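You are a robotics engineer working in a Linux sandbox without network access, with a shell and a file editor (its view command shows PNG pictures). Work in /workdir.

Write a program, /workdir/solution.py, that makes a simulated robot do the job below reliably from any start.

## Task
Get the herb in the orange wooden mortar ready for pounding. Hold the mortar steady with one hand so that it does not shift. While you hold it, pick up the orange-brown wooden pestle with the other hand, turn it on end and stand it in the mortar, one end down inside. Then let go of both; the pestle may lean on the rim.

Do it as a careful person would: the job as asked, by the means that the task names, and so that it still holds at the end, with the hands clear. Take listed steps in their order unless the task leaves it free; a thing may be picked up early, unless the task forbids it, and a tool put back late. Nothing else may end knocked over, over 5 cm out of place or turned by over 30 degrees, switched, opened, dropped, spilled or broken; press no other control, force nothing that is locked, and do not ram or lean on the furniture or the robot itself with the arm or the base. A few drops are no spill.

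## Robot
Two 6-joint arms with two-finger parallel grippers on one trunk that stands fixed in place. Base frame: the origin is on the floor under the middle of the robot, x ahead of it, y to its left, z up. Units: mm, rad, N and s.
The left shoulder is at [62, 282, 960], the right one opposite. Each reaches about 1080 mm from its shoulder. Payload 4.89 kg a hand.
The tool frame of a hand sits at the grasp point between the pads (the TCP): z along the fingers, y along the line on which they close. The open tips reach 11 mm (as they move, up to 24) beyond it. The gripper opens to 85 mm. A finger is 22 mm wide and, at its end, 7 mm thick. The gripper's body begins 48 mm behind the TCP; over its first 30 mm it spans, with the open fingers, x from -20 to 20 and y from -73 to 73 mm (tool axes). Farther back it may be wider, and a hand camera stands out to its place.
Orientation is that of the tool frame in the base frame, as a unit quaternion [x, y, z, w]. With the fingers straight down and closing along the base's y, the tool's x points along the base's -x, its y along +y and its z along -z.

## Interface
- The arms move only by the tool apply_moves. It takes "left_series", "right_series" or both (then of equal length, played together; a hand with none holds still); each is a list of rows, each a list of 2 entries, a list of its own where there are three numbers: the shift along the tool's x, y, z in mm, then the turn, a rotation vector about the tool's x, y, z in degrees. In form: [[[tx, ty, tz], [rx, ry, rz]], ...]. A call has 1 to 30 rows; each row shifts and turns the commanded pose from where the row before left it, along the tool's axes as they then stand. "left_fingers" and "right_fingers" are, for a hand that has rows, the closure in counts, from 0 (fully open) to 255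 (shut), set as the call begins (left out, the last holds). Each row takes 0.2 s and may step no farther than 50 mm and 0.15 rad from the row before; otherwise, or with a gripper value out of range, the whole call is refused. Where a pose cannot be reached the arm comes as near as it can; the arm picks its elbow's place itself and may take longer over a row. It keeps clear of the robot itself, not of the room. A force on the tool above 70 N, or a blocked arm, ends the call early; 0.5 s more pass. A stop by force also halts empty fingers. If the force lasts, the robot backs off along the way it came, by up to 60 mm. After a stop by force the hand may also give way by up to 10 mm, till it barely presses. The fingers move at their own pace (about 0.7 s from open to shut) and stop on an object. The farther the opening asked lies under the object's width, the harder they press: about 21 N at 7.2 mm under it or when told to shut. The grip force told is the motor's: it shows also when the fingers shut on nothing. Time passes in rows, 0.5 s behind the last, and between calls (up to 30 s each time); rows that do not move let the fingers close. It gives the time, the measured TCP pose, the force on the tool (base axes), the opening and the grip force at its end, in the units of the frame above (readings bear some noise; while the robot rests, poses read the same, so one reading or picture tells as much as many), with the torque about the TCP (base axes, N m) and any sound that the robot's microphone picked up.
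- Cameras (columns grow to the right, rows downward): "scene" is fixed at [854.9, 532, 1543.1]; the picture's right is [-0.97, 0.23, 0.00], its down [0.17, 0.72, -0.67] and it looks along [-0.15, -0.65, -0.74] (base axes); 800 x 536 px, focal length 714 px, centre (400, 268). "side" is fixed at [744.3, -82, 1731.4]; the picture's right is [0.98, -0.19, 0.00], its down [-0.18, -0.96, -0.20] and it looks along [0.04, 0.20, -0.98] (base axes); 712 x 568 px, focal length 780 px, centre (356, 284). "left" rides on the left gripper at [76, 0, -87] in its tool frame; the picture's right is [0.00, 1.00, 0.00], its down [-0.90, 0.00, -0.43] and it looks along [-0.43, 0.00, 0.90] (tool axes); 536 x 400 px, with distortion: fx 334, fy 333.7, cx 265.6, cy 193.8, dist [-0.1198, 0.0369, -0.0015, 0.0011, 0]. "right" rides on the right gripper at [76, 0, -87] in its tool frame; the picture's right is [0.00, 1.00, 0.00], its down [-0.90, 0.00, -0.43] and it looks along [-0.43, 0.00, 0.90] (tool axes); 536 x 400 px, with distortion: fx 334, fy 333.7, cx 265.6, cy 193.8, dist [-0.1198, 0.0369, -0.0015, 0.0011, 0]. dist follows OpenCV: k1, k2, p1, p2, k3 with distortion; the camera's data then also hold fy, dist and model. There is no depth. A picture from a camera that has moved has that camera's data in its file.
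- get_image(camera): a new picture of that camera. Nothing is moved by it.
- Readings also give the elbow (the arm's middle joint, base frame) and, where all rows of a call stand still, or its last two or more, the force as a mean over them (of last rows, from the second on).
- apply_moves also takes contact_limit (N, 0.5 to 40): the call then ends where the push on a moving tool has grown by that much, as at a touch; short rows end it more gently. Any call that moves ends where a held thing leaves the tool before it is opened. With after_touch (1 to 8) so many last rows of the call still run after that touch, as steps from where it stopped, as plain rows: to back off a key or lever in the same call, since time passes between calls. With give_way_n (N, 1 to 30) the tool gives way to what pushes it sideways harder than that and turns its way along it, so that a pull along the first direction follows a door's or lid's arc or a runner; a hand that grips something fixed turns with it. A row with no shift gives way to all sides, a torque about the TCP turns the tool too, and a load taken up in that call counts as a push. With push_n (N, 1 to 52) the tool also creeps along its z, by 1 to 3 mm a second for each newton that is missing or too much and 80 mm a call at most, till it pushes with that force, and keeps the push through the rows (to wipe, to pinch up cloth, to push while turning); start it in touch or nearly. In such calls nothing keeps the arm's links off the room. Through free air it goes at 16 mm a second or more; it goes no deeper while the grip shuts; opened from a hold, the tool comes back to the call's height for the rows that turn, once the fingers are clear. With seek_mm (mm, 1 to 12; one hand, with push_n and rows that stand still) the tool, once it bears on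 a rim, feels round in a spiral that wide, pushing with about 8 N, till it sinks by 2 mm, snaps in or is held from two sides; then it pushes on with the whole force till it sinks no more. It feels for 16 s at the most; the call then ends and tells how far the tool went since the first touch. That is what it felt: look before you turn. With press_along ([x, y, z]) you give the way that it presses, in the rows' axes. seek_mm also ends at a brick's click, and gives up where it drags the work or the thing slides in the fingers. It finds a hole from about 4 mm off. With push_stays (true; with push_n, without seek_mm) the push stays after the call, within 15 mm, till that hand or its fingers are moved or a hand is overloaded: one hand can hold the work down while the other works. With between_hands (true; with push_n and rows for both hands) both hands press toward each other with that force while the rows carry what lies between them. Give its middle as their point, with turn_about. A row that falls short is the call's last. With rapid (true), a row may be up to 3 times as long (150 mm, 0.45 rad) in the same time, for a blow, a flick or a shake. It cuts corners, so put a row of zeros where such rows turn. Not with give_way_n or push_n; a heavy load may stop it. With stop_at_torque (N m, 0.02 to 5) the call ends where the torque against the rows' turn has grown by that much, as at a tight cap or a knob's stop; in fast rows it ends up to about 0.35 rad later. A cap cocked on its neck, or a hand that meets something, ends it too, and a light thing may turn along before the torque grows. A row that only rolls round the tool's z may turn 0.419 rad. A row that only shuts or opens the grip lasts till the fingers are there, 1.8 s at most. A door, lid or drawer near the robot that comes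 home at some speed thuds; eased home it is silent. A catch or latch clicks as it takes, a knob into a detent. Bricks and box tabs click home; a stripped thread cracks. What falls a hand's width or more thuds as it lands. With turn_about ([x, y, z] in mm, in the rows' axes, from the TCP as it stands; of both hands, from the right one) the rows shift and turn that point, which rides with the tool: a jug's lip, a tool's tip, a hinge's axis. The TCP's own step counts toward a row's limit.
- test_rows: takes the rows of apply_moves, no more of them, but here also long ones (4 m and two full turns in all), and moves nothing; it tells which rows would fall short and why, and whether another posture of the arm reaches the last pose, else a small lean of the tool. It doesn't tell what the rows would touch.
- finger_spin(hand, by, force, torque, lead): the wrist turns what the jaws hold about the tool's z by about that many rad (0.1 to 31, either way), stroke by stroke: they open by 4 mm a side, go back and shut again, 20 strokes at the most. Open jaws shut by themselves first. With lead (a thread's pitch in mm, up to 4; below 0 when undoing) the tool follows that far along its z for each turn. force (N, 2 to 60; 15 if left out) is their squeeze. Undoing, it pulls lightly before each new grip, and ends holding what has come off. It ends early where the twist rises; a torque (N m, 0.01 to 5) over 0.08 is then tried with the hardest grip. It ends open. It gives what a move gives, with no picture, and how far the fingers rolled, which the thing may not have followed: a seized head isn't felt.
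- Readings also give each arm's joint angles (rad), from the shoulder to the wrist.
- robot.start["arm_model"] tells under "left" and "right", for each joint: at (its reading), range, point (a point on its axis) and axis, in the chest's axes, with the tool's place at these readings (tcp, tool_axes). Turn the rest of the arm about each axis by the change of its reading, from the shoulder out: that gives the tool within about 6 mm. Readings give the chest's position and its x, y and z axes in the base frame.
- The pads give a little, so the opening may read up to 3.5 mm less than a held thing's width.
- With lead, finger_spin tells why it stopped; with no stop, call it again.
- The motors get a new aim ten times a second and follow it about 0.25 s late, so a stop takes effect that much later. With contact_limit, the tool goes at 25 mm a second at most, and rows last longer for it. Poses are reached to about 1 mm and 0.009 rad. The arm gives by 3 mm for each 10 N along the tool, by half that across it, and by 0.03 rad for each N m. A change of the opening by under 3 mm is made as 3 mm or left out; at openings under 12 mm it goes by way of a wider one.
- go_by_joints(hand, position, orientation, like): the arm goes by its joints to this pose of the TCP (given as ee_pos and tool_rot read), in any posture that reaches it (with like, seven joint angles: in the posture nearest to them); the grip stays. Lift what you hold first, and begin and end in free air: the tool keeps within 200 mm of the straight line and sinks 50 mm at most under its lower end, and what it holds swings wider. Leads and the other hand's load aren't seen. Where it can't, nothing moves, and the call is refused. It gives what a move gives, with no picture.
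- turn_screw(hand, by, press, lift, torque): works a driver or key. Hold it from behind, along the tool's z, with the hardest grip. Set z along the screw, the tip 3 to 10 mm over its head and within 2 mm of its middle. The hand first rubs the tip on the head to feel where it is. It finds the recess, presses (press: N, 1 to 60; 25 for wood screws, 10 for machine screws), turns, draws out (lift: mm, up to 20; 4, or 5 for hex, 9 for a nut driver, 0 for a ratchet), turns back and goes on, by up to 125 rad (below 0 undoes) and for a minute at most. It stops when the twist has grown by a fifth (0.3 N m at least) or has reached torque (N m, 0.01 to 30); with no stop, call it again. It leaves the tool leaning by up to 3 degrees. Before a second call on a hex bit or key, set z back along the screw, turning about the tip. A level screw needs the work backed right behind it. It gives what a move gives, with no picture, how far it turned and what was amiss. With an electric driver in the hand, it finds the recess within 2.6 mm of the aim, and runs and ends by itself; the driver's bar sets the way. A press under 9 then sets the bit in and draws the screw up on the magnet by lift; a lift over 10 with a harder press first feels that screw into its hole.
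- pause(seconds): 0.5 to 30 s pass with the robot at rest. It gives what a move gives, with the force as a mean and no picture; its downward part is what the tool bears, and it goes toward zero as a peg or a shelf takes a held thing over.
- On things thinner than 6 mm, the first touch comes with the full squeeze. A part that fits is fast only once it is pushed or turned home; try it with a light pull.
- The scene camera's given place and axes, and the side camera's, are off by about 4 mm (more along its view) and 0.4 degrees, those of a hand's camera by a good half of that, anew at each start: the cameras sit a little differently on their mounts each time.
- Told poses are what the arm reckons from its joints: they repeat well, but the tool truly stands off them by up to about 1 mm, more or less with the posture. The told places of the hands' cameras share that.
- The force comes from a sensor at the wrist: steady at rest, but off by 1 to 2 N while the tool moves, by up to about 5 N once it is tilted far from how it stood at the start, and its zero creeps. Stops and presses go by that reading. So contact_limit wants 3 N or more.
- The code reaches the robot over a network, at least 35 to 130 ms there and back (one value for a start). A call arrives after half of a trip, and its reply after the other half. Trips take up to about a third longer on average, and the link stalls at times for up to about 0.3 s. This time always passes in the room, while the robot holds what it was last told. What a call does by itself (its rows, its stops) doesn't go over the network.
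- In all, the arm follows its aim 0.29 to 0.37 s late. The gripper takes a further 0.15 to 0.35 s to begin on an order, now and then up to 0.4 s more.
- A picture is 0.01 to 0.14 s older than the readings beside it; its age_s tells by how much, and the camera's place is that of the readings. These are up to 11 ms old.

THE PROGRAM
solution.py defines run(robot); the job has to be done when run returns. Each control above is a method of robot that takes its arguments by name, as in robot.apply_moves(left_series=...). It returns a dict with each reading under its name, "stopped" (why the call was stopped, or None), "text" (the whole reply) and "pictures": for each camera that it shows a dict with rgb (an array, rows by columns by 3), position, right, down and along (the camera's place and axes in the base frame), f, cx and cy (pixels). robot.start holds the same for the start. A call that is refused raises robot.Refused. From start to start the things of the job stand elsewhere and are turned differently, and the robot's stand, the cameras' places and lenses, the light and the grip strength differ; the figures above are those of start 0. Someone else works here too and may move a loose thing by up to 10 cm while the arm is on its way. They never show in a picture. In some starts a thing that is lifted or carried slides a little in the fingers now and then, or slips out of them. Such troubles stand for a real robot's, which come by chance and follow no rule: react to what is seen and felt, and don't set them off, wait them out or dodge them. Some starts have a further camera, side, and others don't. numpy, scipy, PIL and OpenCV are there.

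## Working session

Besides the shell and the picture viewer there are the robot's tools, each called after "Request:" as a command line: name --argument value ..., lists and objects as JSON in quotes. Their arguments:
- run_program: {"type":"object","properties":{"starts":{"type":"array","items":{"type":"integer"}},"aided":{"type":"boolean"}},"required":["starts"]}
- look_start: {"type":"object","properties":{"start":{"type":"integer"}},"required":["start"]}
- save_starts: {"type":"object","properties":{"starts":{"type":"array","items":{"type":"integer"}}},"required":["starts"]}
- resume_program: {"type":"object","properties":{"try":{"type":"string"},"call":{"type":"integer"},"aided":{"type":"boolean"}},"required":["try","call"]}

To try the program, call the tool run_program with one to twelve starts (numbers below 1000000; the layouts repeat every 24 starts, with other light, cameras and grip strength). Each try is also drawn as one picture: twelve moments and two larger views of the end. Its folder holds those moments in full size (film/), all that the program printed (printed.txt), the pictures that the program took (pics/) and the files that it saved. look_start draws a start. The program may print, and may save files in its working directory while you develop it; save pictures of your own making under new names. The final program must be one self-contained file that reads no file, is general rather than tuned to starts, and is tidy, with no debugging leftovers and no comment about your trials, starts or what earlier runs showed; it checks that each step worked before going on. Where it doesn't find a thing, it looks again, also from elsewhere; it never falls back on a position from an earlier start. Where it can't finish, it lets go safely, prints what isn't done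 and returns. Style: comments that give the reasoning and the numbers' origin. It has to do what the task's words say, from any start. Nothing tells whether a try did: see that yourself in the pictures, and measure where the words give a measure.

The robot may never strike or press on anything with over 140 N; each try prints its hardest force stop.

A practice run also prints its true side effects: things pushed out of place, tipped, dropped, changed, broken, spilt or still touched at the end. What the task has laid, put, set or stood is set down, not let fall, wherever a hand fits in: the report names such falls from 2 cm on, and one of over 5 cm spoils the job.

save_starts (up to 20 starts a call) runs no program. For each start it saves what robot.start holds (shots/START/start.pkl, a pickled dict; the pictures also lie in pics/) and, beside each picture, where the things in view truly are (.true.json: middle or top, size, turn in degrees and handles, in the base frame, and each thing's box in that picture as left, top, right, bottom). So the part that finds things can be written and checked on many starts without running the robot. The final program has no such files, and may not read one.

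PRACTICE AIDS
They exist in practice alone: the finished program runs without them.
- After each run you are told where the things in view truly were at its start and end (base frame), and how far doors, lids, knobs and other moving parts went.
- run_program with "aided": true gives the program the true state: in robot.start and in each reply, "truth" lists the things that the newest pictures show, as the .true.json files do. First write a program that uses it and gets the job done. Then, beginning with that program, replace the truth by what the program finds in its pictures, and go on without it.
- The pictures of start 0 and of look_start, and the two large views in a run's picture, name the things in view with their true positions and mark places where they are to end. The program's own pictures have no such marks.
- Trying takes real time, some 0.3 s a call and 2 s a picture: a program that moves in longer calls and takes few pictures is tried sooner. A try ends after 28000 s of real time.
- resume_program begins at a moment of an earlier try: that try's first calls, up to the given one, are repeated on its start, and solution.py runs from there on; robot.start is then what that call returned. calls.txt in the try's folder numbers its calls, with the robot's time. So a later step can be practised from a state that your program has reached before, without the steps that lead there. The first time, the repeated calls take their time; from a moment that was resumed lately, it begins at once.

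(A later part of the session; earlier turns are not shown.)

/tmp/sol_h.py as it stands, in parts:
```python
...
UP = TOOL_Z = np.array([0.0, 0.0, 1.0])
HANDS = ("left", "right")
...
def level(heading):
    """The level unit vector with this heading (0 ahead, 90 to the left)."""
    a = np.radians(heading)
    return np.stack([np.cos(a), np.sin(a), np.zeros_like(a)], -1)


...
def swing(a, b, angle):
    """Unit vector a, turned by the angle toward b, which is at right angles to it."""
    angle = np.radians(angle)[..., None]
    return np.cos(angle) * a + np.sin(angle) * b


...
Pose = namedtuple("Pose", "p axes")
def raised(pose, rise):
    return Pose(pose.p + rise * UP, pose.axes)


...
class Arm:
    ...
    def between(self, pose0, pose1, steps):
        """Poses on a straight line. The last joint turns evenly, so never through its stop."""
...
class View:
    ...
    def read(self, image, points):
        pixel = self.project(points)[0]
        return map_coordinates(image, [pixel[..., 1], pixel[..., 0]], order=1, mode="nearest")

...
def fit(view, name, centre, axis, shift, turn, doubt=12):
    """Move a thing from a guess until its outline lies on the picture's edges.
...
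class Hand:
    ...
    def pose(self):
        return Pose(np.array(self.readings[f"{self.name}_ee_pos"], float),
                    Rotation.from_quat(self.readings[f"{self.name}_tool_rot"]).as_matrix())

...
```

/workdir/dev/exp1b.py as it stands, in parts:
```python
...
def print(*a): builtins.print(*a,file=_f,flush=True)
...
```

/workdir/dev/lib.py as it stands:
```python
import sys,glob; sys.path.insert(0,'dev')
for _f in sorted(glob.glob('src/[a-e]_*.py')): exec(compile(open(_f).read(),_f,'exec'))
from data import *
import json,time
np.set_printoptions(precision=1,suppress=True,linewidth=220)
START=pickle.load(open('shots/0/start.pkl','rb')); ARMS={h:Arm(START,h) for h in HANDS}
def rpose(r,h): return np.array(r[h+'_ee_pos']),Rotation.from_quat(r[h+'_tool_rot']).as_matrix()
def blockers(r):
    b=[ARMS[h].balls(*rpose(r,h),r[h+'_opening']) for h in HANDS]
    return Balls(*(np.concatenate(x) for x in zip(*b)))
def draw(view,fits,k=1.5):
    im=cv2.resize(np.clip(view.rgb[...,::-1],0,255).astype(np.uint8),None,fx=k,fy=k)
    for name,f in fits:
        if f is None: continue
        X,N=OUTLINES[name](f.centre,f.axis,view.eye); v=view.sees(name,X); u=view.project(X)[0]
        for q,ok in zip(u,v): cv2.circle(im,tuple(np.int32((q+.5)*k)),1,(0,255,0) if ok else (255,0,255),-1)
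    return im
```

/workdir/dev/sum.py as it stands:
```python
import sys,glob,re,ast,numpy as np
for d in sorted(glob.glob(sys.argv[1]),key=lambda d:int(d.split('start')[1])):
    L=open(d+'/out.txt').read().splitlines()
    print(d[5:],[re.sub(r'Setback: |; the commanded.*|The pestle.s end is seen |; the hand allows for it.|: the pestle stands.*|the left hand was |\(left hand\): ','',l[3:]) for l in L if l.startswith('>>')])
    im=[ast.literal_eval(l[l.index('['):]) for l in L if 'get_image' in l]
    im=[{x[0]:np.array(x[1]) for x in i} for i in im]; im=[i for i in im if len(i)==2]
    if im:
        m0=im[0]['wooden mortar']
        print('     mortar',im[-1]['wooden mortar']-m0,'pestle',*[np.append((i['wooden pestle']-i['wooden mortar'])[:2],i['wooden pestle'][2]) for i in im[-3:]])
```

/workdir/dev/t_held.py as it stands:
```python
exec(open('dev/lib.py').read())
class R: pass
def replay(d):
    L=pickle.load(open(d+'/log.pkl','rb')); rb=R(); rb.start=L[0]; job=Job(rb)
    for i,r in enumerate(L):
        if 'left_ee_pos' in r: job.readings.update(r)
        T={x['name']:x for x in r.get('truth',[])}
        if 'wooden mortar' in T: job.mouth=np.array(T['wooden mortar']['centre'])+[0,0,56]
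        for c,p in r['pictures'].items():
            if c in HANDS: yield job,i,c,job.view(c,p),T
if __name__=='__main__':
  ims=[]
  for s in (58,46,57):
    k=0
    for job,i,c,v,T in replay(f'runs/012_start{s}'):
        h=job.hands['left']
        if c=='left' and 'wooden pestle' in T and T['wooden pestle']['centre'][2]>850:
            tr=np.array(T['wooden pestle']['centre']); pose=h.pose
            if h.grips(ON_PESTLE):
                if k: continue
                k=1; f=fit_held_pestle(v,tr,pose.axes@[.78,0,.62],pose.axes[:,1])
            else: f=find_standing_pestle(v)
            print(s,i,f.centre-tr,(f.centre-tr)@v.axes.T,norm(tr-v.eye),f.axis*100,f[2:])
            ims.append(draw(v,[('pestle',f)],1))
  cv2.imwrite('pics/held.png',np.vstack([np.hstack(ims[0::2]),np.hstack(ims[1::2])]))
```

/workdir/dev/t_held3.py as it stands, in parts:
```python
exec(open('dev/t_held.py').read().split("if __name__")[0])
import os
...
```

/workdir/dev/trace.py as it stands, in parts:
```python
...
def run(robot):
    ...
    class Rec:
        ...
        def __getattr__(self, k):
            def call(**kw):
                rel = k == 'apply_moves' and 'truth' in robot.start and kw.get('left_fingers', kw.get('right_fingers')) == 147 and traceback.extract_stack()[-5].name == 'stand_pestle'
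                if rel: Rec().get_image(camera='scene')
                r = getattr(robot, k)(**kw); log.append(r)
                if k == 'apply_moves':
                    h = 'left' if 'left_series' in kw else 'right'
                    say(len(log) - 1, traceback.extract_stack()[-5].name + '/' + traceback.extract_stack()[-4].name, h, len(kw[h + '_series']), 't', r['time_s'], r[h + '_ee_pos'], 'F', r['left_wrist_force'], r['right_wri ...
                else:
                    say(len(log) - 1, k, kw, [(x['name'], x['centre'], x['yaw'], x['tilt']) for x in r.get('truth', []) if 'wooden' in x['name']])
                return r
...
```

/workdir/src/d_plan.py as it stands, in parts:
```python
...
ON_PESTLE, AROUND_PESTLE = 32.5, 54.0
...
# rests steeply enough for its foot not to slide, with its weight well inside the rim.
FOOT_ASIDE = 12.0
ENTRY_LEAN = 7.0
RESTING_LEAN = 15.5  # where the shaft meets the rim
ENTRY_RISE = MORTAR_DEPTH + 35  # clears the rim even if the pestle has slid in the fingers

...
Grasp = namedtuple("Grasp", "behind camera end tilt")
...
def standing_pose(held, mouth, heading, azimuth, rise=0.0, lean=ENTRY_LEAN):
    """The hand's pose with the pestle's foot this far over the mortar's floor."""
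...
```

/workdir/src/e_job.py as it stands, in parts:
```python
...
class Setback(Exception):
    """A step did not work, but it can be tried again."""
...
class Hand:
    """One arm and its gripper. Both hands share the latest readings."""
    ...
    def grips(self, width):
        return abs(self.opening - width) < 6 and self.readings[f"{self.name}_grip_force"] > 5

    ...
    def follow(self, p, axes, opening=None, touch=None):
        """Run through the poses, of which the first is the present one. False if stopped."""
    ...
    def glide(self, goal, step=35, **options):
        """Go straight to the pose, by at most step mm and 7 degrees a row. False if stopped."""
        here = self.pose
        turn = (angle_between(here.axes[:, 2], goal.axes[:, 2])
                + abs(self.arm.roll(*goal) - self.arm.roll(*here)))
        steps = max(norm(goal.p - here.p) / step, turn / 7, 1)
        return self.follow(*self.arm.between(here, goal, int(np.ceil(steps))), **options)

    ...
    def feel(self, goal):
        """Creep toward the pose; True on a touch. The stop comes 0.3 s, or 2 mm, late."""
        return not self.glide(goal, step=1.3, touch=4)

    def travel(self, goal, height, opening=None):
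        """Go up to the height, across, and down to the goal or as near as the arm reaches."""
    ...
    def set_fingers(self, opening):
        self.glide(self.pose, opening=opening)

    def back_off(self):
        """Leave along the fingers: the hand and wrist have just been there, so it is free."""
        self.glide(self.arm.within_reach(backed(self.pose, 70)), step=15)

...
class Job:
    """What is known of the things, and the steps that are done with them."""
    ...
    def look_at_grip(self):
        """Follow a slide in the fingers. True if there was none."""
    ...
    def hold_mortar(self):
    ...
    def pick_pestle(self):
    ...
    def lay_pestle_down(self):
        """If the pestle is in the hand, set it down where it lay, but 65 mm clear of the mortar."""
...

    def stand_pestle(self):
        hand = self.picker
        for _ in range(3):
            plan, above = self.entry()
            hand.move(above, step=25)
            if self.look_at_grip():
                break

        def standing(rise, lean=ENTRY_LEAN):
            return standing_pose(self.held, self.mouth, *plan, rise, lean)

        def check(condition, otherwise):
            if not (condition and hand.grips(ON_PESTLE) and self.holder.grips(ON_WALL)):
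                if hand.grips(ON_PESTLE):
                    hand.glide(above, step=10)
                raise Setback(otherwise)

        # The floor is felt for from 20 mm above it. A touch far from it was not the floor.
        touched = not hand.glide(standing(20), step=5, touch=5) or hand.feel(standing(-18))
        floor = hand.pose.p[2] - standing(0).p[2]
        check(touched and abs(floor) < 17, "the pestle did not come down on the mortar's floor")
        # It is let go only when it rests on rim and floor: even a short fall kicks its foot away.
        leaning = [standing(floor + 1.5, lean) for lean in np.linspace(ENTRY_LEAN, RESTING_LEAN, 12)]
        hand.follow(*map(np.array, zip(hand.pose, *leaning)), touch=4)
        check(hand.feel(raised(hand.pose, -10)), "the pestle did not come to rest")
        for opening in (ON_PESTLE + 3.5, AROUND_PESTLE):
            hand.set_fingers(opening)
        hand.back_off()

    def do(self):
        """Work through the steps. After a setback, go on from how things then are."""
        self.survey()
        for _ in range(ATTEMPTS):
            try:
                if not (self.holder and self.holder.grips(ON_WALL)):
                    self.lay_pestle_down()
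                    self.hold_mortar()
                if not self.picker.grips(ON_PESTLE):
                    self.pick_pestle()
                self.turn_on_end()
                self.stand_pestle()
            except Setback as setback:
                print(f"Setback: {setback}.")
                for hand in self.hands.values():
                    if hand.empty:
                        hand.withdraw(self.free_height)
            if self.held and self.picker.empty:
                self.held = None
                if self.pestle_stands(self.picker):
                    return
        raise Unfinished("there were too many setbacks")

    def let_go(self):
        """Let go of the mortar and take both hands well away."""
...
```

Request:
run_program --starts '[60,61,62,63,64,65,66,67]' --aided true

```text
start 60: the program ran to its end; ended at 157 s after 87 calls; force stops 0; side effects: none; picture: runs/014_start60/film.png
truly, at the start (base frame, mm): wooden mortar middle [896.0, -74.0, 805.0], turned -90.0 degrees; wooden pestle middle [913.0, 127.0, 766.0], turned 16.0 degrees; mortar top [896.0, -74.0, 776.0], turned -90.0 degrees; sealer plug middle [625.0, -179.0, 654.0], turned 0.0 degrees
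truly, at the end (base frame, mm): wooden mortar middle [876.0, 5.0, 805.0], turned -94.0 degrees; wooden pestle middle [890.0, 37.0, 871.0], turned -116.0 degrees; mortar top [876.0, 5.0, 776.0], turned -94.0 degrees; sealed sachet middle [1014.0, 269.0, 797.0], turned -94.0 degrees; sealed sachet middle [1015.0, 265.0, 796.0], turned -94.0 degrees; sealed sachet middle [1013.0, 287.0, 797.0], turned -94.0 degrees; sealed sachet middle [1016.0, 273.0, 796.0], turned -94.0 degrees; sealed sachet middle [1016.0, 277.0, 797.0], turned -94.0 degrees; sealed sachet middle [1016.0, 282.0, 797.0], turned -94.0 degrees; sealed sachet middle [1013.0, 295.0, 797.0], turned -94.0 degrees; sealed sachet middle [1014.0, 291.0, 796.0], turned -94.0 degrees; sealed sachet middle [1013.0, 299.0, 796.0], turned -94.0 degrees; sealed sachet middle [1015.0, 304.0, 797.0], turned -94.0 degrees; sealed sachet middle [1014.0, 308.0, 796.0], turned -94.0 degrees; sealed sachet middle [1015.0, 312.0, 797.0], turned -94.0 degrees; sealer power key middle [968.0, -152.0, 770.0], slid to -0.0 (shut 0.0, open 2.0)
truly, parts that move: sealer power key slides from 0 (shut) to 2 (open) mm: -0 at the start, -0 to -0 on the way, -0 at the end; scale tare key slides from 0 (shut) to 1 (open) mm: -0 at the start, -0 to -0 on the way, -0 at the end; sealer jaw turns from 15 (shut) to 0 (open) degrees: 14.7 at the start, 14.7 to 14.7 on the way, 14.7 at the end; scale power key slides from 0 (shut) to 1 (open) mm: -0 at the start, -0 to -0 on the way, -0 at the end
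CASE ('mortar', -23, 78, 0)
Setback: the mortar is not where it was.
Setback: there is no room to stand the pestle up from this grip.
Done: the pestle stands in the mortar and both hands are clear.

start 61: the program ran to its end; ended at 131 s after 68 calls; force stops 0; side effects: none; picture: runs/014_start61/film.png
truly, at the start (base frame, mm): wooden mortar middle [896.0, -124.0, 805.0], turned -90.0 degrees; wooden pestle middle [913.0, 77.0, 766.0], turned 16.0 degrees; mortar top [896.0, -124.0, 776.0], turned -90.0 degrees; sealer plug middle [625.0, -229.0, 654.0], turned 0.0 degrees
truly, at the end (base frame, mm): wooden mortar middle [897.0, -127.0, 805.0], turned -91.0 degrees; wooden pestle middle [904.0, -93.0, 870.0], turned -97.0 degrees; mortar top [897.0, -127.0, 776.0], turned -91.0 degrees; sealer power key middle [968.0, -202.0, 770.0], slid to -0.0 (shut 0.0, open 2.0); sealed sachet middle [1016.0, 227.0, 797.0], turned -94.0 degrees; sealed sachet middle [1013.0, 237.0, 797.0], turned -94.0 degrees; sealed sachet middle [1016.0, 232.0, 797.0], turned -94.0 degrees; sealed sachet middle [1013.0, 245.0, 797.0], turned -94.0 degrees; sealed sachet middle [1013.0, 249.0, 796.0], turned -94.0 degrees; sealed sachet middle [1015.0, 254.0, 797.0], turned -94.0 degrees; sealed sachet middle [1015.0, 262.0, 797.0], turned -94.0 degrees; sealed sachet middle [1016.0, 266.0, 797.0], turned -94.0 degrees; sealed sachet middle [1016.0, 270.0, 797.0], turned -94.0 degrees; sealed sachet middle [1016.0, 280.0, 797.0], turned -94.0 degrees; heat sealer middle [998.0, -181.0, 760.0], turned 24.0 degrees; sealed sachet middle [1016.0, 288.0, 796.0], turned -94.0 degrees
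truly, parts that move: scale power key slides from 0 (shut) to 1 (open) mm: -0 at the start, -0 to -0 on the way, -0 at the end; scale tare key slides from 0 (shut) to 1 (open) mm: -0 at the start, -0 to -0 on the way, -0 at the end; sealer jaw turns from 15 (shut) to 0 (open) degrees: 14.7 at the start, 14.7 to 14.7 on the way, 14.7 at the end; sealer power key slides from 0 (shut) to 2 (open) mm: -0 at the start, -0 to -0 on the way, -0 at the end
CASE ('pestle', -18, -84, 0)
Setback: the pestle is not where it was.
The pestle's end is seen 8 mm off; the hand allows for it.
The pestle's end is seen 11 mm off; the hand allows for it.
Done: the pestle stands in the mortar and both hands are clear.

start 62: the program ran to its end; ended at 137 s after 67 calls; force stops 0; side effects: none; picture: runs/014_start62/film.png
truly, at the start (base frame, mm): wooden mortar middle [946.0, -124.0, 805.0], turned -90.0 degrees; wooden pestle middle [963.0, 77.0, 766.0], turned 16.0 degrees; mortar top [946.0, -124.0, 776.0], turned -90.0 degrees; sealer plug middle [675.0, -229.0, 654.0], turned 0.0 degrees
truly, at the end (base frame, mm): wooden mortar middle [948.0, -124.0, 805.0], turned -92.0 degrees; wooden pestle middle [951.0, -89.0, 870.0], turned -95.0 degrees; mortar top [948.0, -124.0, 776.0], turned -92.0 degrees; sealer power key middle [1018.0, -202.0, 770.0], slid to -0.0 (shut 0.0, open 2.0); sealed sachet middle [1065.0, 215.0, 796.0], turned -94.0 degrees; sealed sachet middle [1064.0, 219.0, 797.0], turned -94.0 degrees; sealed sachet middle [1066.0, 223.0, 796.0], turned -94.0 degrees; sealed sachet middle [1066.0, 227.0, 797.0], turned -94.0 degrees; sealed sachet middle [1063.0, 237.0, 797.0], turned -94.0 degrees; sealed sachet middle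 [1066.0, 232.0, 797.0], turned -94.0 degrees; sealed sachet middle [1064.0, 241.0, 796.0], turned -94.0 degrees; heat sealer middle [1048.0, -181.0, 760.0], turned 24.0 degrees; sealed sachet middle [1063.0, 246.0, 797.0], turned -94.0 degrees; sealed sachet middle [1063.0, 249.0, 796.0], turned -94.0 degrees; sealed sachet middle [1065.0, 254.0, 797.0], turned -94.0 degrees; sealed sachet middle [1064.0, 258.0, 796.0], turned -94.0 degrees
truly, parts that move: scale power key slides from 0 (shut) to 1 (open) mm: -0 at the start, -0 to -0 on the way, -0 at the end; sealer jaw turns from 15 (shut) to 0 (open) degrees: 14.7 at the start, 14.7 to 14.7 on the way, 14.7 at the end; sealer power key slides from 0 (shut) to 2 (open) mm: -0 at the start, -0 to -0 on the way, -0 at the end; scale tare key slides from 0 (shut) to 1 (open) mm: -0 at the start, -0 to -0 on the way, -0 at the end
CASE ('pestle', -95, 0, 30)
Setback: the pestle is not where it was.
The pestle's end is seen 7 mm off; the hand allows for it.
Done: the pestle stands in the mortar and both hands are clear.

start 63: the program ran to its end; ended at 110 s after 63 calls; force stops 0; side effects: none; picture: runs/014_start63/film.png
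truly, at the start (base frame, mm): wooden mortar middle [946.0, -124.0, 805.0], turned -90.0 degrees; wooden pestle middle [963.0, 77.0, 766.0], turned 16.0 degrees; mortar top [946.0, -124.0, 776.0], turned -90.0 degrees; sealer plug middle [675.0, -229.0, 654.0], turned 0.0 degrees; spare plastic liner sheet middle [915.0, 471.0, 749.0], its own corners [[805.0, 556.0, 749.0], [805.0, 386.0, 749.0], [1025.0, 386.0, 750.0], [1025.0, 556.0, 749.0]], 100% lying open
truly, at the end (base frame, mm): wooden mortar middle [848.0, -128.0, 805.0], turned -90.0 degrees; wooden pestle middle [851.0, -94.0, 870.0], turned -93.0 degrees; mortar top [848.0, -128.0, 776.0], turned -90.0 degrees; sealer power key middle [1018.0, -202.0, 770.0], slid to -0.0 (shut 0.0, open 2.0); sealed sachet middle [1065.0, 215.0, 796.0], turned -94.0 degrees; sealed sachet middle [1064.0, 219.0, 797.0], turned -94.0 degrees; sealed sachet middle [1066.0, 223.0, 796.0], turned -94.0 degrees; sealed sachet middle [1063.0, 237.0, 797.0], turned -94.0 degrees; sealed sachet middle [1066.0, 227.0, 797.0], turned -94.0 degrees; sealed sachet middle [1066.0, 232.0, 797.0], turned -94.0 degrees; sealer plug middle [675.0, -229.0, 654.0], turned 0.0 degrees; sealed sachet middle [1064.0, 241.0, 796.0], turned -94.0 degrees; sealed sachet middle [1063.0, 245.0, 797.0], turned -94.0 degrees; heat sealer middle [1048.0, -181.0, 760.0], turned 24.0 degrees; sealed sachet middle [1063.0, 249.0, 796.0], turned -94.0 degrees; sealed sachet middle [1065.0, 254.0, 797.0], turned -94.0 degrees
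truly, parts that move: sealer power key slides from 0 (shut) to 2 (open) mm: -0 at the start, -0 to -0 on the way, -0 at the end; scale tare key slides from 0 (shut) to 1 (open) mm: -0 at the start, -0 to -0 on the way, -0 at the end; sealer jaw turns from 15 (shut) to 0 (open) degrees: 14.7 at the start, 14.7 to 14.7 on the way, 14.7 at the end; scale power key slides from 0 (shut) to 1 (open) mm: -0 at the start, -0 to -0 on the way, -0 at the end
CASE ('mortar', -100, 0, 0)
Setback: the mortar is not where it was.
The pestle's end is seen 10 mm off; the hand allows for it.
The pestle's end is seen 12 mm off; the hand allows for it.
Done: the pestle stands in the mortar and both hands are clear.

start 64: the program ran to its end; ended at 103 s after 61 calls; force stops 0; side effects: none; picture: runs/014_start64/film.png
truly, at the start (base frame, mm): wooden mortar middle [946.0, -124.0, 805.0], turned -90.0 degrees; wooden pestle middle [963.0, 77.0, 766.0], turned 16.0 degrees; mortar top [946.0, -124.0, 776.0], turned -90.0 degrees; sealer plug middle [675.0, -229.0, 654.0], turned 0.0 degrees; sealer power key middle [1018.0, -202.0, 770.0], slid to -0.0 (shut 0.0, open 2.0)
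truly, at the end (base frame, mm): wooden mortar middle [889.0, -77.0, 805.0], turned -90.0 degrees; wooden pestle middle [895.0, -44.0, 871.0], turned -97.0 degrees; mortar top [889.0, -77.0, 776.0], turned -90.0 degrees; sealer power key middle [1018.0, -202.0, 770.0], slid to -0.0 (shut 0.0, open 2.0); sealed sachet middle [1064.0, 219.0, 797.0], turned -94.0 degrees; sealed sachet middle [1065.0, 215.0, 796.0], turned -94.0 degrees; sealed sachet middle [1063.0, 237.0, 797.0], turned -94.0 degrees; sealed sachet middle [1066.0, 223.0, 796.0], turned -94.0 degrees; sealed sachet middle [1066.0, 227.0, 797.0], turned -94.0 degrees; sealed sachet middle [1066.0, 232.0, 797.0], turned -94.0 degrees; sealed sachet middle [1063.0, 245.0, 797.0], turned -94.0 degrees; sealed sachet middle [1064.0, 241.0, 796.0], turned -94.0 degrees; sealed sachet middle [1063.0, 249.0, 796.0], turned -94.0 degrees; sealed sachet middle [1065.0, 254.0, 797.0], turned -94.0 degrees; sealed sachet middle [1064.0, 258.0, 796.0], turned -94.0 degrees; heat sealer middle [1048.0, -181.0, 760.0], turned 24.0 degrees
truly, parts that move: sealer power key slides from 0 (shut) to 2 (open) mm: -0 at the start, -0 to -0 on the way, -0 at the end; scale tare key slides from 0 (shut) to 1 (open) mm: -0 at the start, -0 to -0 on the way, -0 at the end; sealer jaw turns from 15 (shut) to 0 (open) degrees: 14.7 at the start, 14.7 to 14.7 on the way, 14.7 at the end; scale power key slides from 0 (shut) to 1 (open) mm: -0 at the start, -0 to -0 on the way, -0 at the end
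CASE ('mortar', -60, 50, 0)
Setback: the mortar is not where it was.
The pestle's end is seen 11 mm off; the hand allows for it.
Done: the pestle stands in the mortar and both hands are clear.

start 65: the program ran to its end; ended at 138 s after 68 calls; force stops 0; side effects: none; picture: runs/014_start65/film.png
truly, at the start (base frame, mm): wooden mortar middle [946.0, -124.0, 805.0], turned -90.0 degrees; wooden pestle middle [963.0, 77.0, 766.0], turned 16.0 degrees; mortar top [946.0, -124.0, 776.0], turned -90.0 degrees; sealer plug middle [675.0, -229.0, 654.0], turned 0.0 degrees
truly, at the end (base frame, mm): wooden mortar middle [947.0, -123.0, 805.0], turned -92.0 degrees; wooden pestle middle [947.0, -98.0, 858.0], turned -97.0 degrees; mortar top [947.0, -123.0, 776.0], turned -92.0 degrees; sealer power key middle [1018.0, -202.0, 770.0], slid to -0.0 (shut 0.0, open 2.0); sealed sachet middle [1065.0, 215.0, 796.0], turned -94.0 degrees; sealed sachet middle [1064.0, 219.0, 797.0], turned -94.0 degrees; sealed sachet middle [1066.0, 227.0, 797.0], turned -94.0 degrees; sealed sachet middle [1063.0, 237.0, 797.0], turned -94.0 degrees; sealed sachet middle [1066.0, 232.0, 797.0], turned -94.0 degrees; sealed sachet middle [1063.0, 245.0, 797.0], turned -94.0 degrees; sealed sachet middle [1063.0, 249.0, 796.0], turned -94.0 degrees; sealed sachet middle [1065.0, 254.0, 797.0], turned -94.0 degrees; heat sealer middle [1048.0, -181.0, 760.0], turned 24.0 degrees; sealed sachet middle [1065.0, 262.0, 797.0], turned -94.0 degrees; sealed sachet middle [1066.0, 266.0, 797.0], turned -94.0 degrees; sealed sachet middle [1066.0, 270.0, 797.0], turned -94.0 degrees
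truly, parts that move: scale power key slides from 0 (shut) to 1 (open) mm: -0 at the start, -0 to -0 on the way, -0 at the end; scale tare key slides from 0 (shut) to 1 (open) mm: -0 at the start, -0 to -0 on the way, -0 at the end; sealer power key slides from 0 (shut) to 2 (open) mm: -0 at the start, -0 to -0 on the way, -0 at the end; sealer jaw turns from 15 (shut) to 0 (open) degrees: 14.7 at the start, 14.7 to 14.7 on the way, 14.7 at the end
CASE ('pestle', -60, 70, -30)
Setback: the pestle is not where it was.
Done: the pestle stands in the mortar and both hands are clear.

start 66: the program crashed; ended at 17 s after 6 calls; force stops 0; side effects: none; picture: runs/014_start66/film.png
truly, at the start (base frame, mm): wooden mortar middle [946.0, -124.0, 805.0], turned -90.0 degrees; wooden pestle middle [963.0, 77.0, 766.0], turned 16.0 degrees; mortar top [946.0, -124.0, 776.0], turned -90.0 degrees; sealer plug middle [675.0, -229.0, 654.0], turned 0.0 degrees
truly, at the end (base frame, mm): wooden mortar middle [946.0, -124.0, 805.0], turned -90.0 degrees; wooden pestle middle [963.0, 77.0, 766.0], turned 16.0 degrees; mortar top [946.0, -124.0, 776.0], turned -90.0 degrees; sealed sachet middle [1065.0, 215.0, 796.0], turned -94.0 degrees; scale power key middle [1042.0, -65.0, 762.0], slid to -0.0 (shut 0.0, open 1.0); sealed sachet middle [1064.0, 219.0, 797.0], turned -94.0 degrees; sealed sachet middle [1066.0, 223.0, 796.0], turned -94.0 degrees; sealed sachet middle [1066.0, 227.0, 797.0], turned -94.0 degrees; sealed sachet middle [1066.0, 232.0, 797.0], turned -94.0 degrees; sealed sachet middle [1063.0, 237.0, 797.0], turned -94.0 degrees; sealed sachet middle [1064.0, 241.0, 796.0], turned -94.0 degrees; plastic spoon middle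 [1144.0, 53.0, 756.0], turned 97.0 degrees; sealed sachet middle [1063.0, 246.0, 797.0], turned -94.0 degrees; sealed sachet middle [1063.0, 249.0, 796.0], turned -94.0 degrees; pocket scale middle [1068.0, -80.0, 757.0], turned -83.0 degrees; sealed sachet middle [1065.0, 254.0, 797.0], turned -94.0 degrees
truly, parts that move: scale power key slides from 0 (shut) to 1 (open) mm: -0 at the start, -0 to -0 on the way, -0 at the end
Traceback (most recent call last):
  File "solution.py", line 1050, in run
    _run(Rec())
    ~~~~^^^^^^^
  File "solution.py", line 1072, in _run
    job.pick_pestle(); globals()['plan_grasp'] = pg
    ~~~~~~~~~~~~~~~^^
  File "solution.py", line 887, in pick_pestle
    hand.ease(over_grasp(45))
    ~~~~~~~~~^^^^^^^^^^^^^^^^
  File "solution.py", line 714, in ease
    self.move(goal, step=5, touch=6)
    ~~~~~~~~~^^^^^^^^^^^^^^^^^^^^^^^
  File "solution.py", line 710, in move
    raise Setback(f"the {self.name} hand fell short")
<run_path>.Setback: the left hand fell short

start 67: the program crashed; ended at 17 s after 6 calls; force stops 0; side effects: none; picture: runs/014_start67/film.png
truly, at the start (base frame, mm): wooden mortar middle [946.0, -124.0, 805.0], turned -90.0 degrees; wooden pestle middle [963.0, 77.0, 766.0], turned 16.0 degrees; mortar top [946.0, -124.0, 776.0], turned -90.0 degrees; sealer plug middle [675.0, -229.0, 654.0], turned 0.0 degrees
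truly, at the end (base frame, mm): wooden mortar middle [946.0, -124.0, 805.0], turned -90.0 degrees; wooden pestle middle [963.0, 77.0, 766.0], turned 16.0 degrees; mortar top [946.0, -124.0, 776.0], turned -90.0 degrees; sealed sachet middle [1065.0, 215.0, 796.0], turned -94.0 degrees; scale power key middle [1042.0, -65.0, 762.0], slid to -0.0 (shut 0.0, open 1.0); sealed sachet middle [1064.0, 219.0, 797.0], turned -94.0 degrees; sealed sachet middle [1066.0, 223.0, 796.0], turned -94.0 degrees; sealed sachet middle [1066.0, 227.0, 797.0], turned -94.0 degrees; sealed sachet middle [1066.0, 232.0, 797.0], turned -94.0 degrees; sealed sachet middle [1063.0, 237.0, 797.0], turned -94.0 degrees; plastic spoon middle [1144.0, 53.0, 756.0], turned 97.0 degrees; sealed sachet middle [1064.0, 241.0, 796.0], turned -94.0 degrees; sealed sachet middle [1063.0, 245.0, 797.0], turned -94.0 degrees; sealed sachet middle [1063.0, 249.0, 796.0], turned -94.0 degrees; pocket scale middle [1068.0, -80.0, 757.0], turned -83.0 degrees; sealed sachet middle [1065.0, 254.0, 797.0], turned -94.0 degrees
truly, parts that move: scale power key slides from 0 (shut) to 1 (open) mm: -0 at the start, -0 to -0 on the way, -0 at the end
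Traceback (most recent call last):
  File "solution.py", line 1050, in run
    _run(Rec())
    ~~~~^^^^^^^
  File "solution.py", line 1072, in _run
    job.pick_pestle(); globals()['plan_grasp'] = pg
    ~~~~~~~~~~~~~~~^^
  File "solution.py", line 887, in pick_pestle
    hand.ease(over_grasp(45))
    ~~~~~~~~~^^^^^^^^^^^^^^^^
  File "solution.py", line 714, in ease
    self.move(goal, step=5, touch=6)
    ~~~~~~~~~^^^^^^^^^^^^^^^^^^^^^^^
  File "solution.py", line 710, in move
    raise Setback(f"the {self.name} hand fell short")
<run_path>.Setback: the left hand fell short
```

```bash
cd /workdir; python dev/sum.py 'runs/014_start6[0-5]'; grep -A30 'turn_on_end/move' runs/014_start65/out.txt | cut -c1-160 | head -22;  grep -A30 'turn_on_end/move' runs/014_start61/out.txt | cut -c1-160 | head -22
```

```text
014_start60 ["CASE ('mortar', -23, 78, 0)", 'the mortar is not where it was.', 'there is no room to stand the pestle up from this grip.', 'Done']
     mortar [-20.  79.   0.] pestle [ 18.  26. 872.] [ 14.  32. 871.] [ 14.  32. 871.]
014_start61 ["CASE ('pestle', -18, -84, 0)", 'the pestle is not where it was.', '8 mm off', '11 mm off', 'Done']
     mortar [ 1. -3.  0.] pestle [  7.  34. 870.] [  7.  34. 870.] [  7.  34. 870.]
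014_start62 ["CASE ('pestle', -95, 0, 30)", 'the pestle is not where it was.', '7 mm off', 'Done']
     mortar [2. 0. 0.] pestle [  3.  35. 870.] [  3.  35. 870.] [  3.  35. 870.]
014_start63 ["CASE ('mortar', -100, 0, 0)", 'the mortar is not where it was.', '10 mm off', '12 mm off', 'Done']
     mortar [-98.  -4.   0.] pestle [  4.  34. 870.] [  3.  34. 870.] [  3.  34. 870.]
014_start64 ["CASE ('mortar', -60, 50, 0)", 'the mortar is not where it was.', '11 mm off', 'Done']
     mortar [-57.  47.   0.] pestle [  6.  33. 871.] [  6.  33. 871.] [  6.  33. 871.]
014_start65 ["CASE ('pestle', -60, 70, -30)", 'the pestle is not where it was.', 'Done']
     mortar [1. 1. 0.] pestle [  0.  25. 858.] [  0.  25. 858.] [  0.  25. 858.]
47 turn_on_end/move left 28 t 105.4 [972.0, 73.8, 1030.9] F [-0.1, -0.3, -3.0] [-1.1, -0.9, 3.3] o 32.5 16.0  []
48 get_image {'camera': 'left'} [('wooden mortar', [947.0, -123.0, 805.0], -92.0, 0), ('wooden pestle', [976.0, 58.0, 990.0], -93.0, 100)]
     fit_held_pestle None
49 stand_pestle/move left 7 t 108.1 [958.2, -85.9, 1030.1] F [-0.4, -0.3, -2.3] [-0.6, 0.8, 3.6] o 32.5 16.0  []
50 get_image {'camera': 'left'} [('wooden mortar', [947.0, -123.0, 805.0], -92.0, 0), ('wooden pestle', [962.0, -103.0, 985.0], -93.0, 100)]
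     fit_held_pestle None
51 do/stand_pestle left 21 t 113.4 [954.1, -92.2, 930.1] F [-1.0, -0.4, -3.0] [-0.9, -0.8, 3.7] o 32.5 16.0  []
52 stand_pestle/feel left 30 t 116.7 [954.4, -92.7, 917.6] F [-0.3, 0.2, -0.6] [-0.9, -1.0, 3.4] o 32.5 16.0 stopped in row 13 (left hand): the force on the too
53 run/do left 12 t 119.8 [962.7, -76.0, 915.2] F [-0.7, -0.7, -2.9] [-1.1, -0.9, 3.7] o 32.5 16.0  []
54 stand_pestle/feel left 8 t 121.4 [962.9, -76.2, 913.5] F [-0.9, -0.5, -1.7] [-0.9, -0.5, 3.3] o 32.5 16.0 stopped in row 5 (left hand): the force on the tool
55 get_image {'camera': 'scene'} [('wooden mortar', [947.0, -123.0, 805.0], -92.0, 0), ('wooden pestle', [964.0, -98.0, 871.0], -105.0, 105)]
56 stand_pestle/set_fingers left 1 t 122.8 [962.7, -76.3, 913.4] F [-0.4, -0.3, -2.0] [-1.1, -0.5, 3.1] o 36.0 16.0  []
57 stand_pestle/set_fingers left 1 t 124.1 [962.8, -76.2, 913.4] F [-0.4, 0.0, -1.5] [-1.1, -0.3, 3.3] o 54.1 16.0  []
58 stand_pestle/back_off left 5 t 125.8 [937.2, -16.8, 939.7] F [-0.6, -0.4, -2.1] [-1.3, -0.9, 3.3] o 54.1 16.0  []
59 get_image {'camera': 'left'} [('wooden mortar', [947.0, -123.0, 805.0], -92.0, 0), ('wooden pestle', [947.0, -98.0, 858.0], -97.0, 122)]
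     find_standing_pestle None
60 get_image {'camera': 'scene'} [('wooden mortar', [947.0, -123.0, 805.0], -92.0, 0), ('wooden pestle', [947.0, -98.0, 858.0], -97.0, 122)]
     find_standing_pestle [[947.38, -90.93, 859.46], [-0.09, -0.56, -0.82], 0.98, 0.42, 0.21]
61 let_go/set_fingers right 1 t 128.6 [967.3, -171.7, 859.5] F [-0.3, -0.6, -2.3] [-1.2, -0.5, 3.2] o 54.1 35.5  []
62 withdraw/back_off left 5 t 130.3 [911.8, 43.1, 966.3] F [-0.6, -0.3, -2.0] [-1.0, -0.1, 3.3] o 54.1 35.5  []
63 let_go/withdraw left 1 t 131.2 [911.8, 43.1, 977.5] F [-0.8, -0.2, -1.9] [-1.1, -0.3, 3.3] o 54.1 35.5  []
64 let_go/back_off left 5 t 132.9 [886.1, 102.8, 1004.0] F [-0.5, -0.3, -1.5] [-1.3, -0.5, 3.5] o 54.1 35.5  []
46 turn_on_end/move left 21 t 96.5 [924.4, 70.2, 1030.1] F [3.1, -2.6, -2.1] [0.2, -1.2, -1.9] o 32.6 16.0  []
47 get_image {'camera': 'left'} [('wooden mortar', [897.0, -127.0, 805.0], -91.0, 0), ('wooden pestle', [927.0, 56.0, 993.0], -70.0, 96)]
     fit_held_pestle [[926.76, 50.15, 999.91], [0.04, -0.06, -1.0], 0.84, 0.43, 0.67]
     as_held [[63.37, 0.0, 95.27], [-0.68, -0.0, -0.73]]
>> The pestle's end is seen 8 mm off; the hand allows for it.
48 stand_pestle/move left 7 t 99.3 [899.0, -78.4, 1020.5] F [2.9, -3.2, -2.1] [1.4, -0.5, -2.1] o 32.6 16.0  []
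49 get_image {'camera': 'left'} [('wooden mortar', [897.0, -127.0, 805.0], -91.0, 0), ('wooden pestle', [902.0, -94.0, 984.0], -96.0, 99)]
     fit_held_pestle [[901.53, -97.6, 983.53], [-0.04, -0.06, -1.0], 0.87, 0.5, 0.67]
     as_held [[73.99, 0.0, 95.33], [-0.72, -0.0, -0.69]]
>> The pestle's end is seen 11 mm off; the hand allows for it.
50 stand_pestle/move left 1 t 100.8 [900.3, -78.5, 1027.7] F [2.4, -3.3, -2.4] [0.4, -1.4, -1.4] o 32.6 16.0  []
51 get_image {'camera': 'left'} [('wooden mortar', [897.0, -127.0, 805.0], -91.0, 0), ('wooden pestle', [903.0, -96.0, 992.0], -91.0, 102)]
     fit_held_pestle [[903.67, -99.87, 997.0], [-0.02, -0.14, -0.99], 0.86, 0.55, 0.6]
     as_held [[68.14, 0.0, 94.04], [-0.7, -0.0, -0.71]]
52 do/stand_pestle left 21 t 106.2 [897.3, -84.5, 928.8] F [3.4, -2.6, -2.4] [0.7, -1.4, -1.3] o 32.6 16.0  []
53 stand_pestle/feel left 30 t 110.7 [897.4, -85.5, 908.4] F [3.0, -3.5, -0.5] [0.7, -1.0, -1.7] o 32.6 16.0 stopped in row 20 (left hand): the force on the too
54 run/do left 12 t 113.8 [902.0, -69.8, 904.4] F [3.1, -6.4, 0.1] [0.4, -0.1, -1.6] o 32.6 16.0  []
55 stand_pestle/feel left 8 t 115.3 [901.9, -70.2, 902.7] F [3.2, -5.6, 0.6] [0.4, -0.2, -1.5] o 32.6 16.0 stopped in row 5 (left hand): the force on the tool c
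56 get_image {'camera': 'scene'} [('wooden mortar', [897.0, -127.0, 805.0], -91.0, 0), ('wooden pestle', [904.0, -93.0, 870.0], -96.0, 109)]
57 stand_pestle/set_fingers left 1 t 116.7 [902.1, -68.8, 902.8] F [3.7, -4.4, -0.7] [0.5, -0.8, -1.8] o 35.5 16.0  []
58 stand_pestle/set_fingers left 1 t 118.0 [902.1, -68.8, 902.8] F [3.8, -4.1, -0.4] [0.6, -1.3, -1.7] o 53.8 16.0  []
59 stand_pestle/back_off left 5 t 119.7 [889.8, -10.1, 938.4] F [3.7, -3.3, -1.3] [0.6, -1.5, -1.7] o 53.8 16.0  []
```

```bash
cd /workdir; cat > dev/t_held4.py <<'E'
exec(open('dev/t_held.py').read().split("if __name__")[0])
ims=[]
for job,i,c,v,T in replay('runs/014_start65'):
    h=job.hands['left']
    if i in (48,50,59):
        tr=np.array(T['wooden pestle']['centre']); pose=h.pose
        ax=pose.axes@[-.5,0,.866] if i<59 else -swing(UP,level(90.),35.)
        f=fit(v,'pestle',tr,ax,np.eye(3)/20,np.eye(3)*2,doubt=4); print(i,f.centre-tr,f.axis@pose.axes*100,f[2:])
        ims.append(draw(v,[('pestle',f)],1))
cv2.imwrite('pics/held.png',np.hstack(ims))
E
python dev/t_held4.py
```

```text
48 [-2.1  5.6 -7.3] [-63.2  11.1  76.7] (np.float64(0.2857142857142857), np.float64(0.2777777777777778), np.float64(1.5778727345271129))
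50 [ -4.8 -21.6  11.9] [-34.6  13.3  92.9] (np.float64(0.045454545454545456), np.float64(0.026785714285714284), np.float64(1.9207415861904824))
59 [0. 0. 0.] [-60.1   8.6  79.4] (0, 0, inf)
```

View /workdir/pics/held.png

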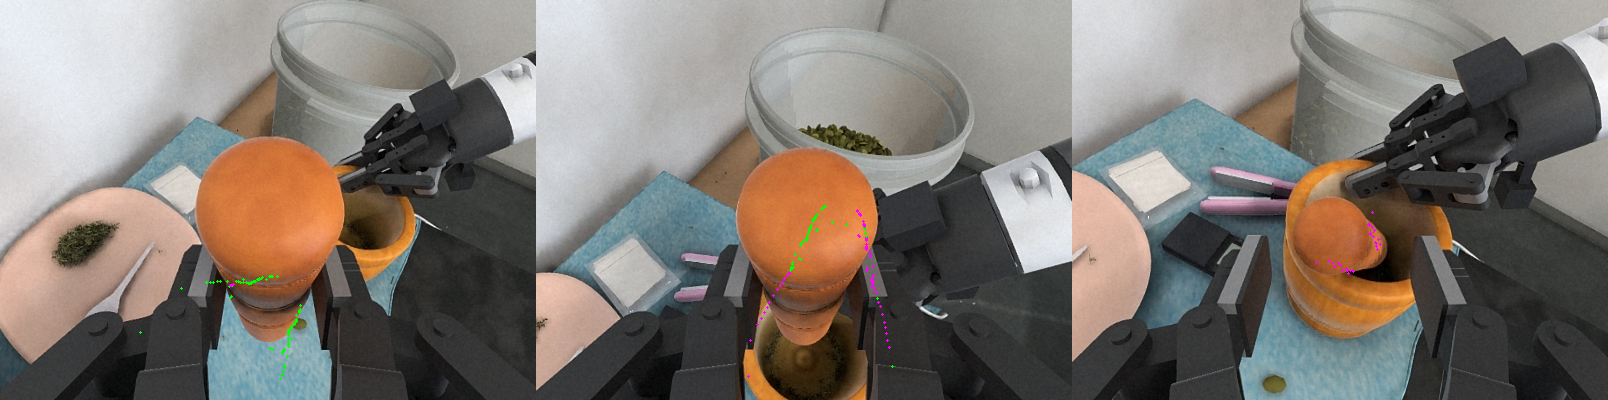

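```bash
cd /workdir; python - <<'E'
def sub(path, old, new):
    s=open(path).read(); assert s.count(old)==1,(path,old,s.count(old)); open(path,'w').write(s.replace(old,new))
s=open('src/e_job.py').read()
a=s.index('    def stand_pestle(self):'); b=s.index('    def do(self):')
s=s[:a]+'''    def lower_pestle(self):
        """Bring the pestle to rest on the mortar's floor and rim. If that fails, lift it out."""
        hand = self.picker
        for _ in range(3):
            plan, above = self.entry()
            hand.move(above, step=25)
            if self.look_at_grip():
                break

        def standing(rise, lean=ENTRY_LEAN):
            return standing_pose(self.held, self.mouth, *plan, rise, lean)

        # The floor is felt for from 20 mm above it. A touch far from it was not the floor.
        touched = not hand.glide(standing(20), step=5, touch=5) or hand.feel(standing(-18))
        floor = hand.pose.p[2] - standing(0).p[2]
        if touched and abs(floor) < 17 and hand.grips(ON_PESTLE):
            # Even a fall of a few mm onto the rim can kick the foot away. So just above the
            # floor the pestle is leant over, moved out until the rim is felt, and set down.
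            path = [standing(floor + 1.5, lean) for lean in np.linspace(ENTRY_LEAN, RESTING_LEAN, 12)]
            path += [Pose(path[-1].p + out * level(plan[1]), path[-1].axes) for out in range(1, 18)]
            hand.follow(*map(np.array, zip(hand.pose, *path)), touch=4)
            if hand.feel(raised(hand.pose, -10)) and hand.grips(ON_PESTLE):
                return True
        if not hand.grips(ON_PESTLE):
            raise Setback("the pestle has left the fingers")
        hand.glide(above, step=10)
        return False

    def stand_pestle(self):
        if not any(self.lower_pestle() for _ in range(2)):
            # Something is not where it is thought to be, so both things are taken anew.
            self.lay_pestle_down()
            self.let_go()
            raise Setback("the pestle does not come to rest in the mortar")
        for opening in (ON_PESTLE + 3.5, AROUND_PESTLE):
            self.picker.set_fingers(opening)
        self.picker.back_off()

'''+s[b:]
open('src/e_job.py','w').write(s)
sub('src/d_plan.py','''FOOT_ASIDE = 12.0
ENTRY_LEAN = 7.0
RESTING_LEAN = 15.5  # where the shaft meets the rim
''','''FOOT_ASIDE = 10.0
ENTRY_LEAN = 7.0
RESTING_LEAN = 15.0
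''')
E
sed -i "s/traceback.extract_stack()\[-5\].name == 'stand_pestle'/traceback.extract_stack()[-5].name == 'stand_pestle'/" dev/trace.py
cat > dev/harness.py <<'E'


# ---- development: the robot first displaces a thing, then the job runs from the stale start pictures
_job_run = _run
def _run(robot):
    import os
    what, dx, dy, turn = CASES[int(os.getcwd().split('start')[-1])]
    print('CASE', what, dx, dy, turn)
    if what in ('drop_turn', 'drop_over', 'drop_mid', 'wrong_mouth'):
        done = []
        def drop(job):
            done.append(1); job.picker.set_fingers(45); job.picker.set_fingers(0); raise Setback('dropped by harness')
        look, entry = Job.look_at_grip, Job.entry
        n = [0]
        def patched(self):
            n[0] += 1
            if not done and (what, n[0]) in (('drop_turn', 1), ('drop_over', 2)): drop(self)
            if not done and what == 'wrong_mouth': done.append(1); self.mouth = self.mouth + [dx, dy, 0]
            return look(self)
        Job.look_at_grip = patched
        if what == 'drop_mid':
            mv = Hand.move
            def move(self, goal, **k):
                import traceback
                if not done and traceback.extract_stack()[-2].name == 'turn_on_end':
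                    p, a = self.arm.between(self.pose, goal, 10); mv(self, Pose(p[dx], a[dx]))
                    done.append(1); self.set_fingers(45); self.set_fingers(0); raise Setback('dropped by harness')
                return mv(self, goal, **k)
            Hand.move = move
        return _job_run(robot)
    job = Job(robot); job.survey()
    home = {h: job.hands[h].pose for h in HANDS}
    if what == 'mortar':
        job.hold_mortar(); h = job.holder
        h.move(raised(h.pose, 6), step=3); h.move(Pose(h.pose.p + [dx, dy, 0], h.pose.axes), step=10); h.feel(raised(h.pose, -10))
        h.set_fingers(36); h.glide(raised(h.pose, 50), step=10)
    else:
        h = job.picker = job.hands['left']; job.holder = job.hands['right']
        pg = globals()['plan_grasp']; globals()['plan_grasp'] = lambda *a: (1, Grasp(0, 1 if turn >= -10 else -1, 1, 20 if abs(turn) < 50 else 12))
        job.pick_pestle(); globals()['plan_grasp'] = pg
        Rz = Rotation.from_euler('z', turn, degrees=True).as_matrix()
        h.move(Pose(h.pose.p + [dx, dy, 0], Rz @ h.pose.axes), step=10); h.feel(raised(h.pose, -55))
        h.set_fingers(42); h.glide(raised(h.pose, 100), step=10)
    h.travel(home[h.name], 980, opening=85)
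    robot.get_image(camera='scene')
    latest = dict(job.readings); init = Job.__init__
    def patched(self, robot):
        init(self, robot)
        sv = self.survey
        def survey(): sv(); self.readings.update(latest)
        self.survey = survey
    Job.__init__ = patched
    _job_run(robot)
E
cat > dev/cases.py <<'E'
CASES = {57: ('pestle', -100, 40, 90), 58: ('pestle', -130, 10, 175), 65: ('pestle', -60, 70, -30), 60: ('drop_turn', 0, 0, 0),
         61: ('drop_over', 0, 0, 0), 62: ('drop_mid', 5, 0, 0), 63: ('wrong_mouth', 5, 30, 0)}
E
cat dev/cases.py dev/harness.py > dev/h_all.py; dev/build.sh dev dev/h_all.py
```

```text
1116 solution.py
```

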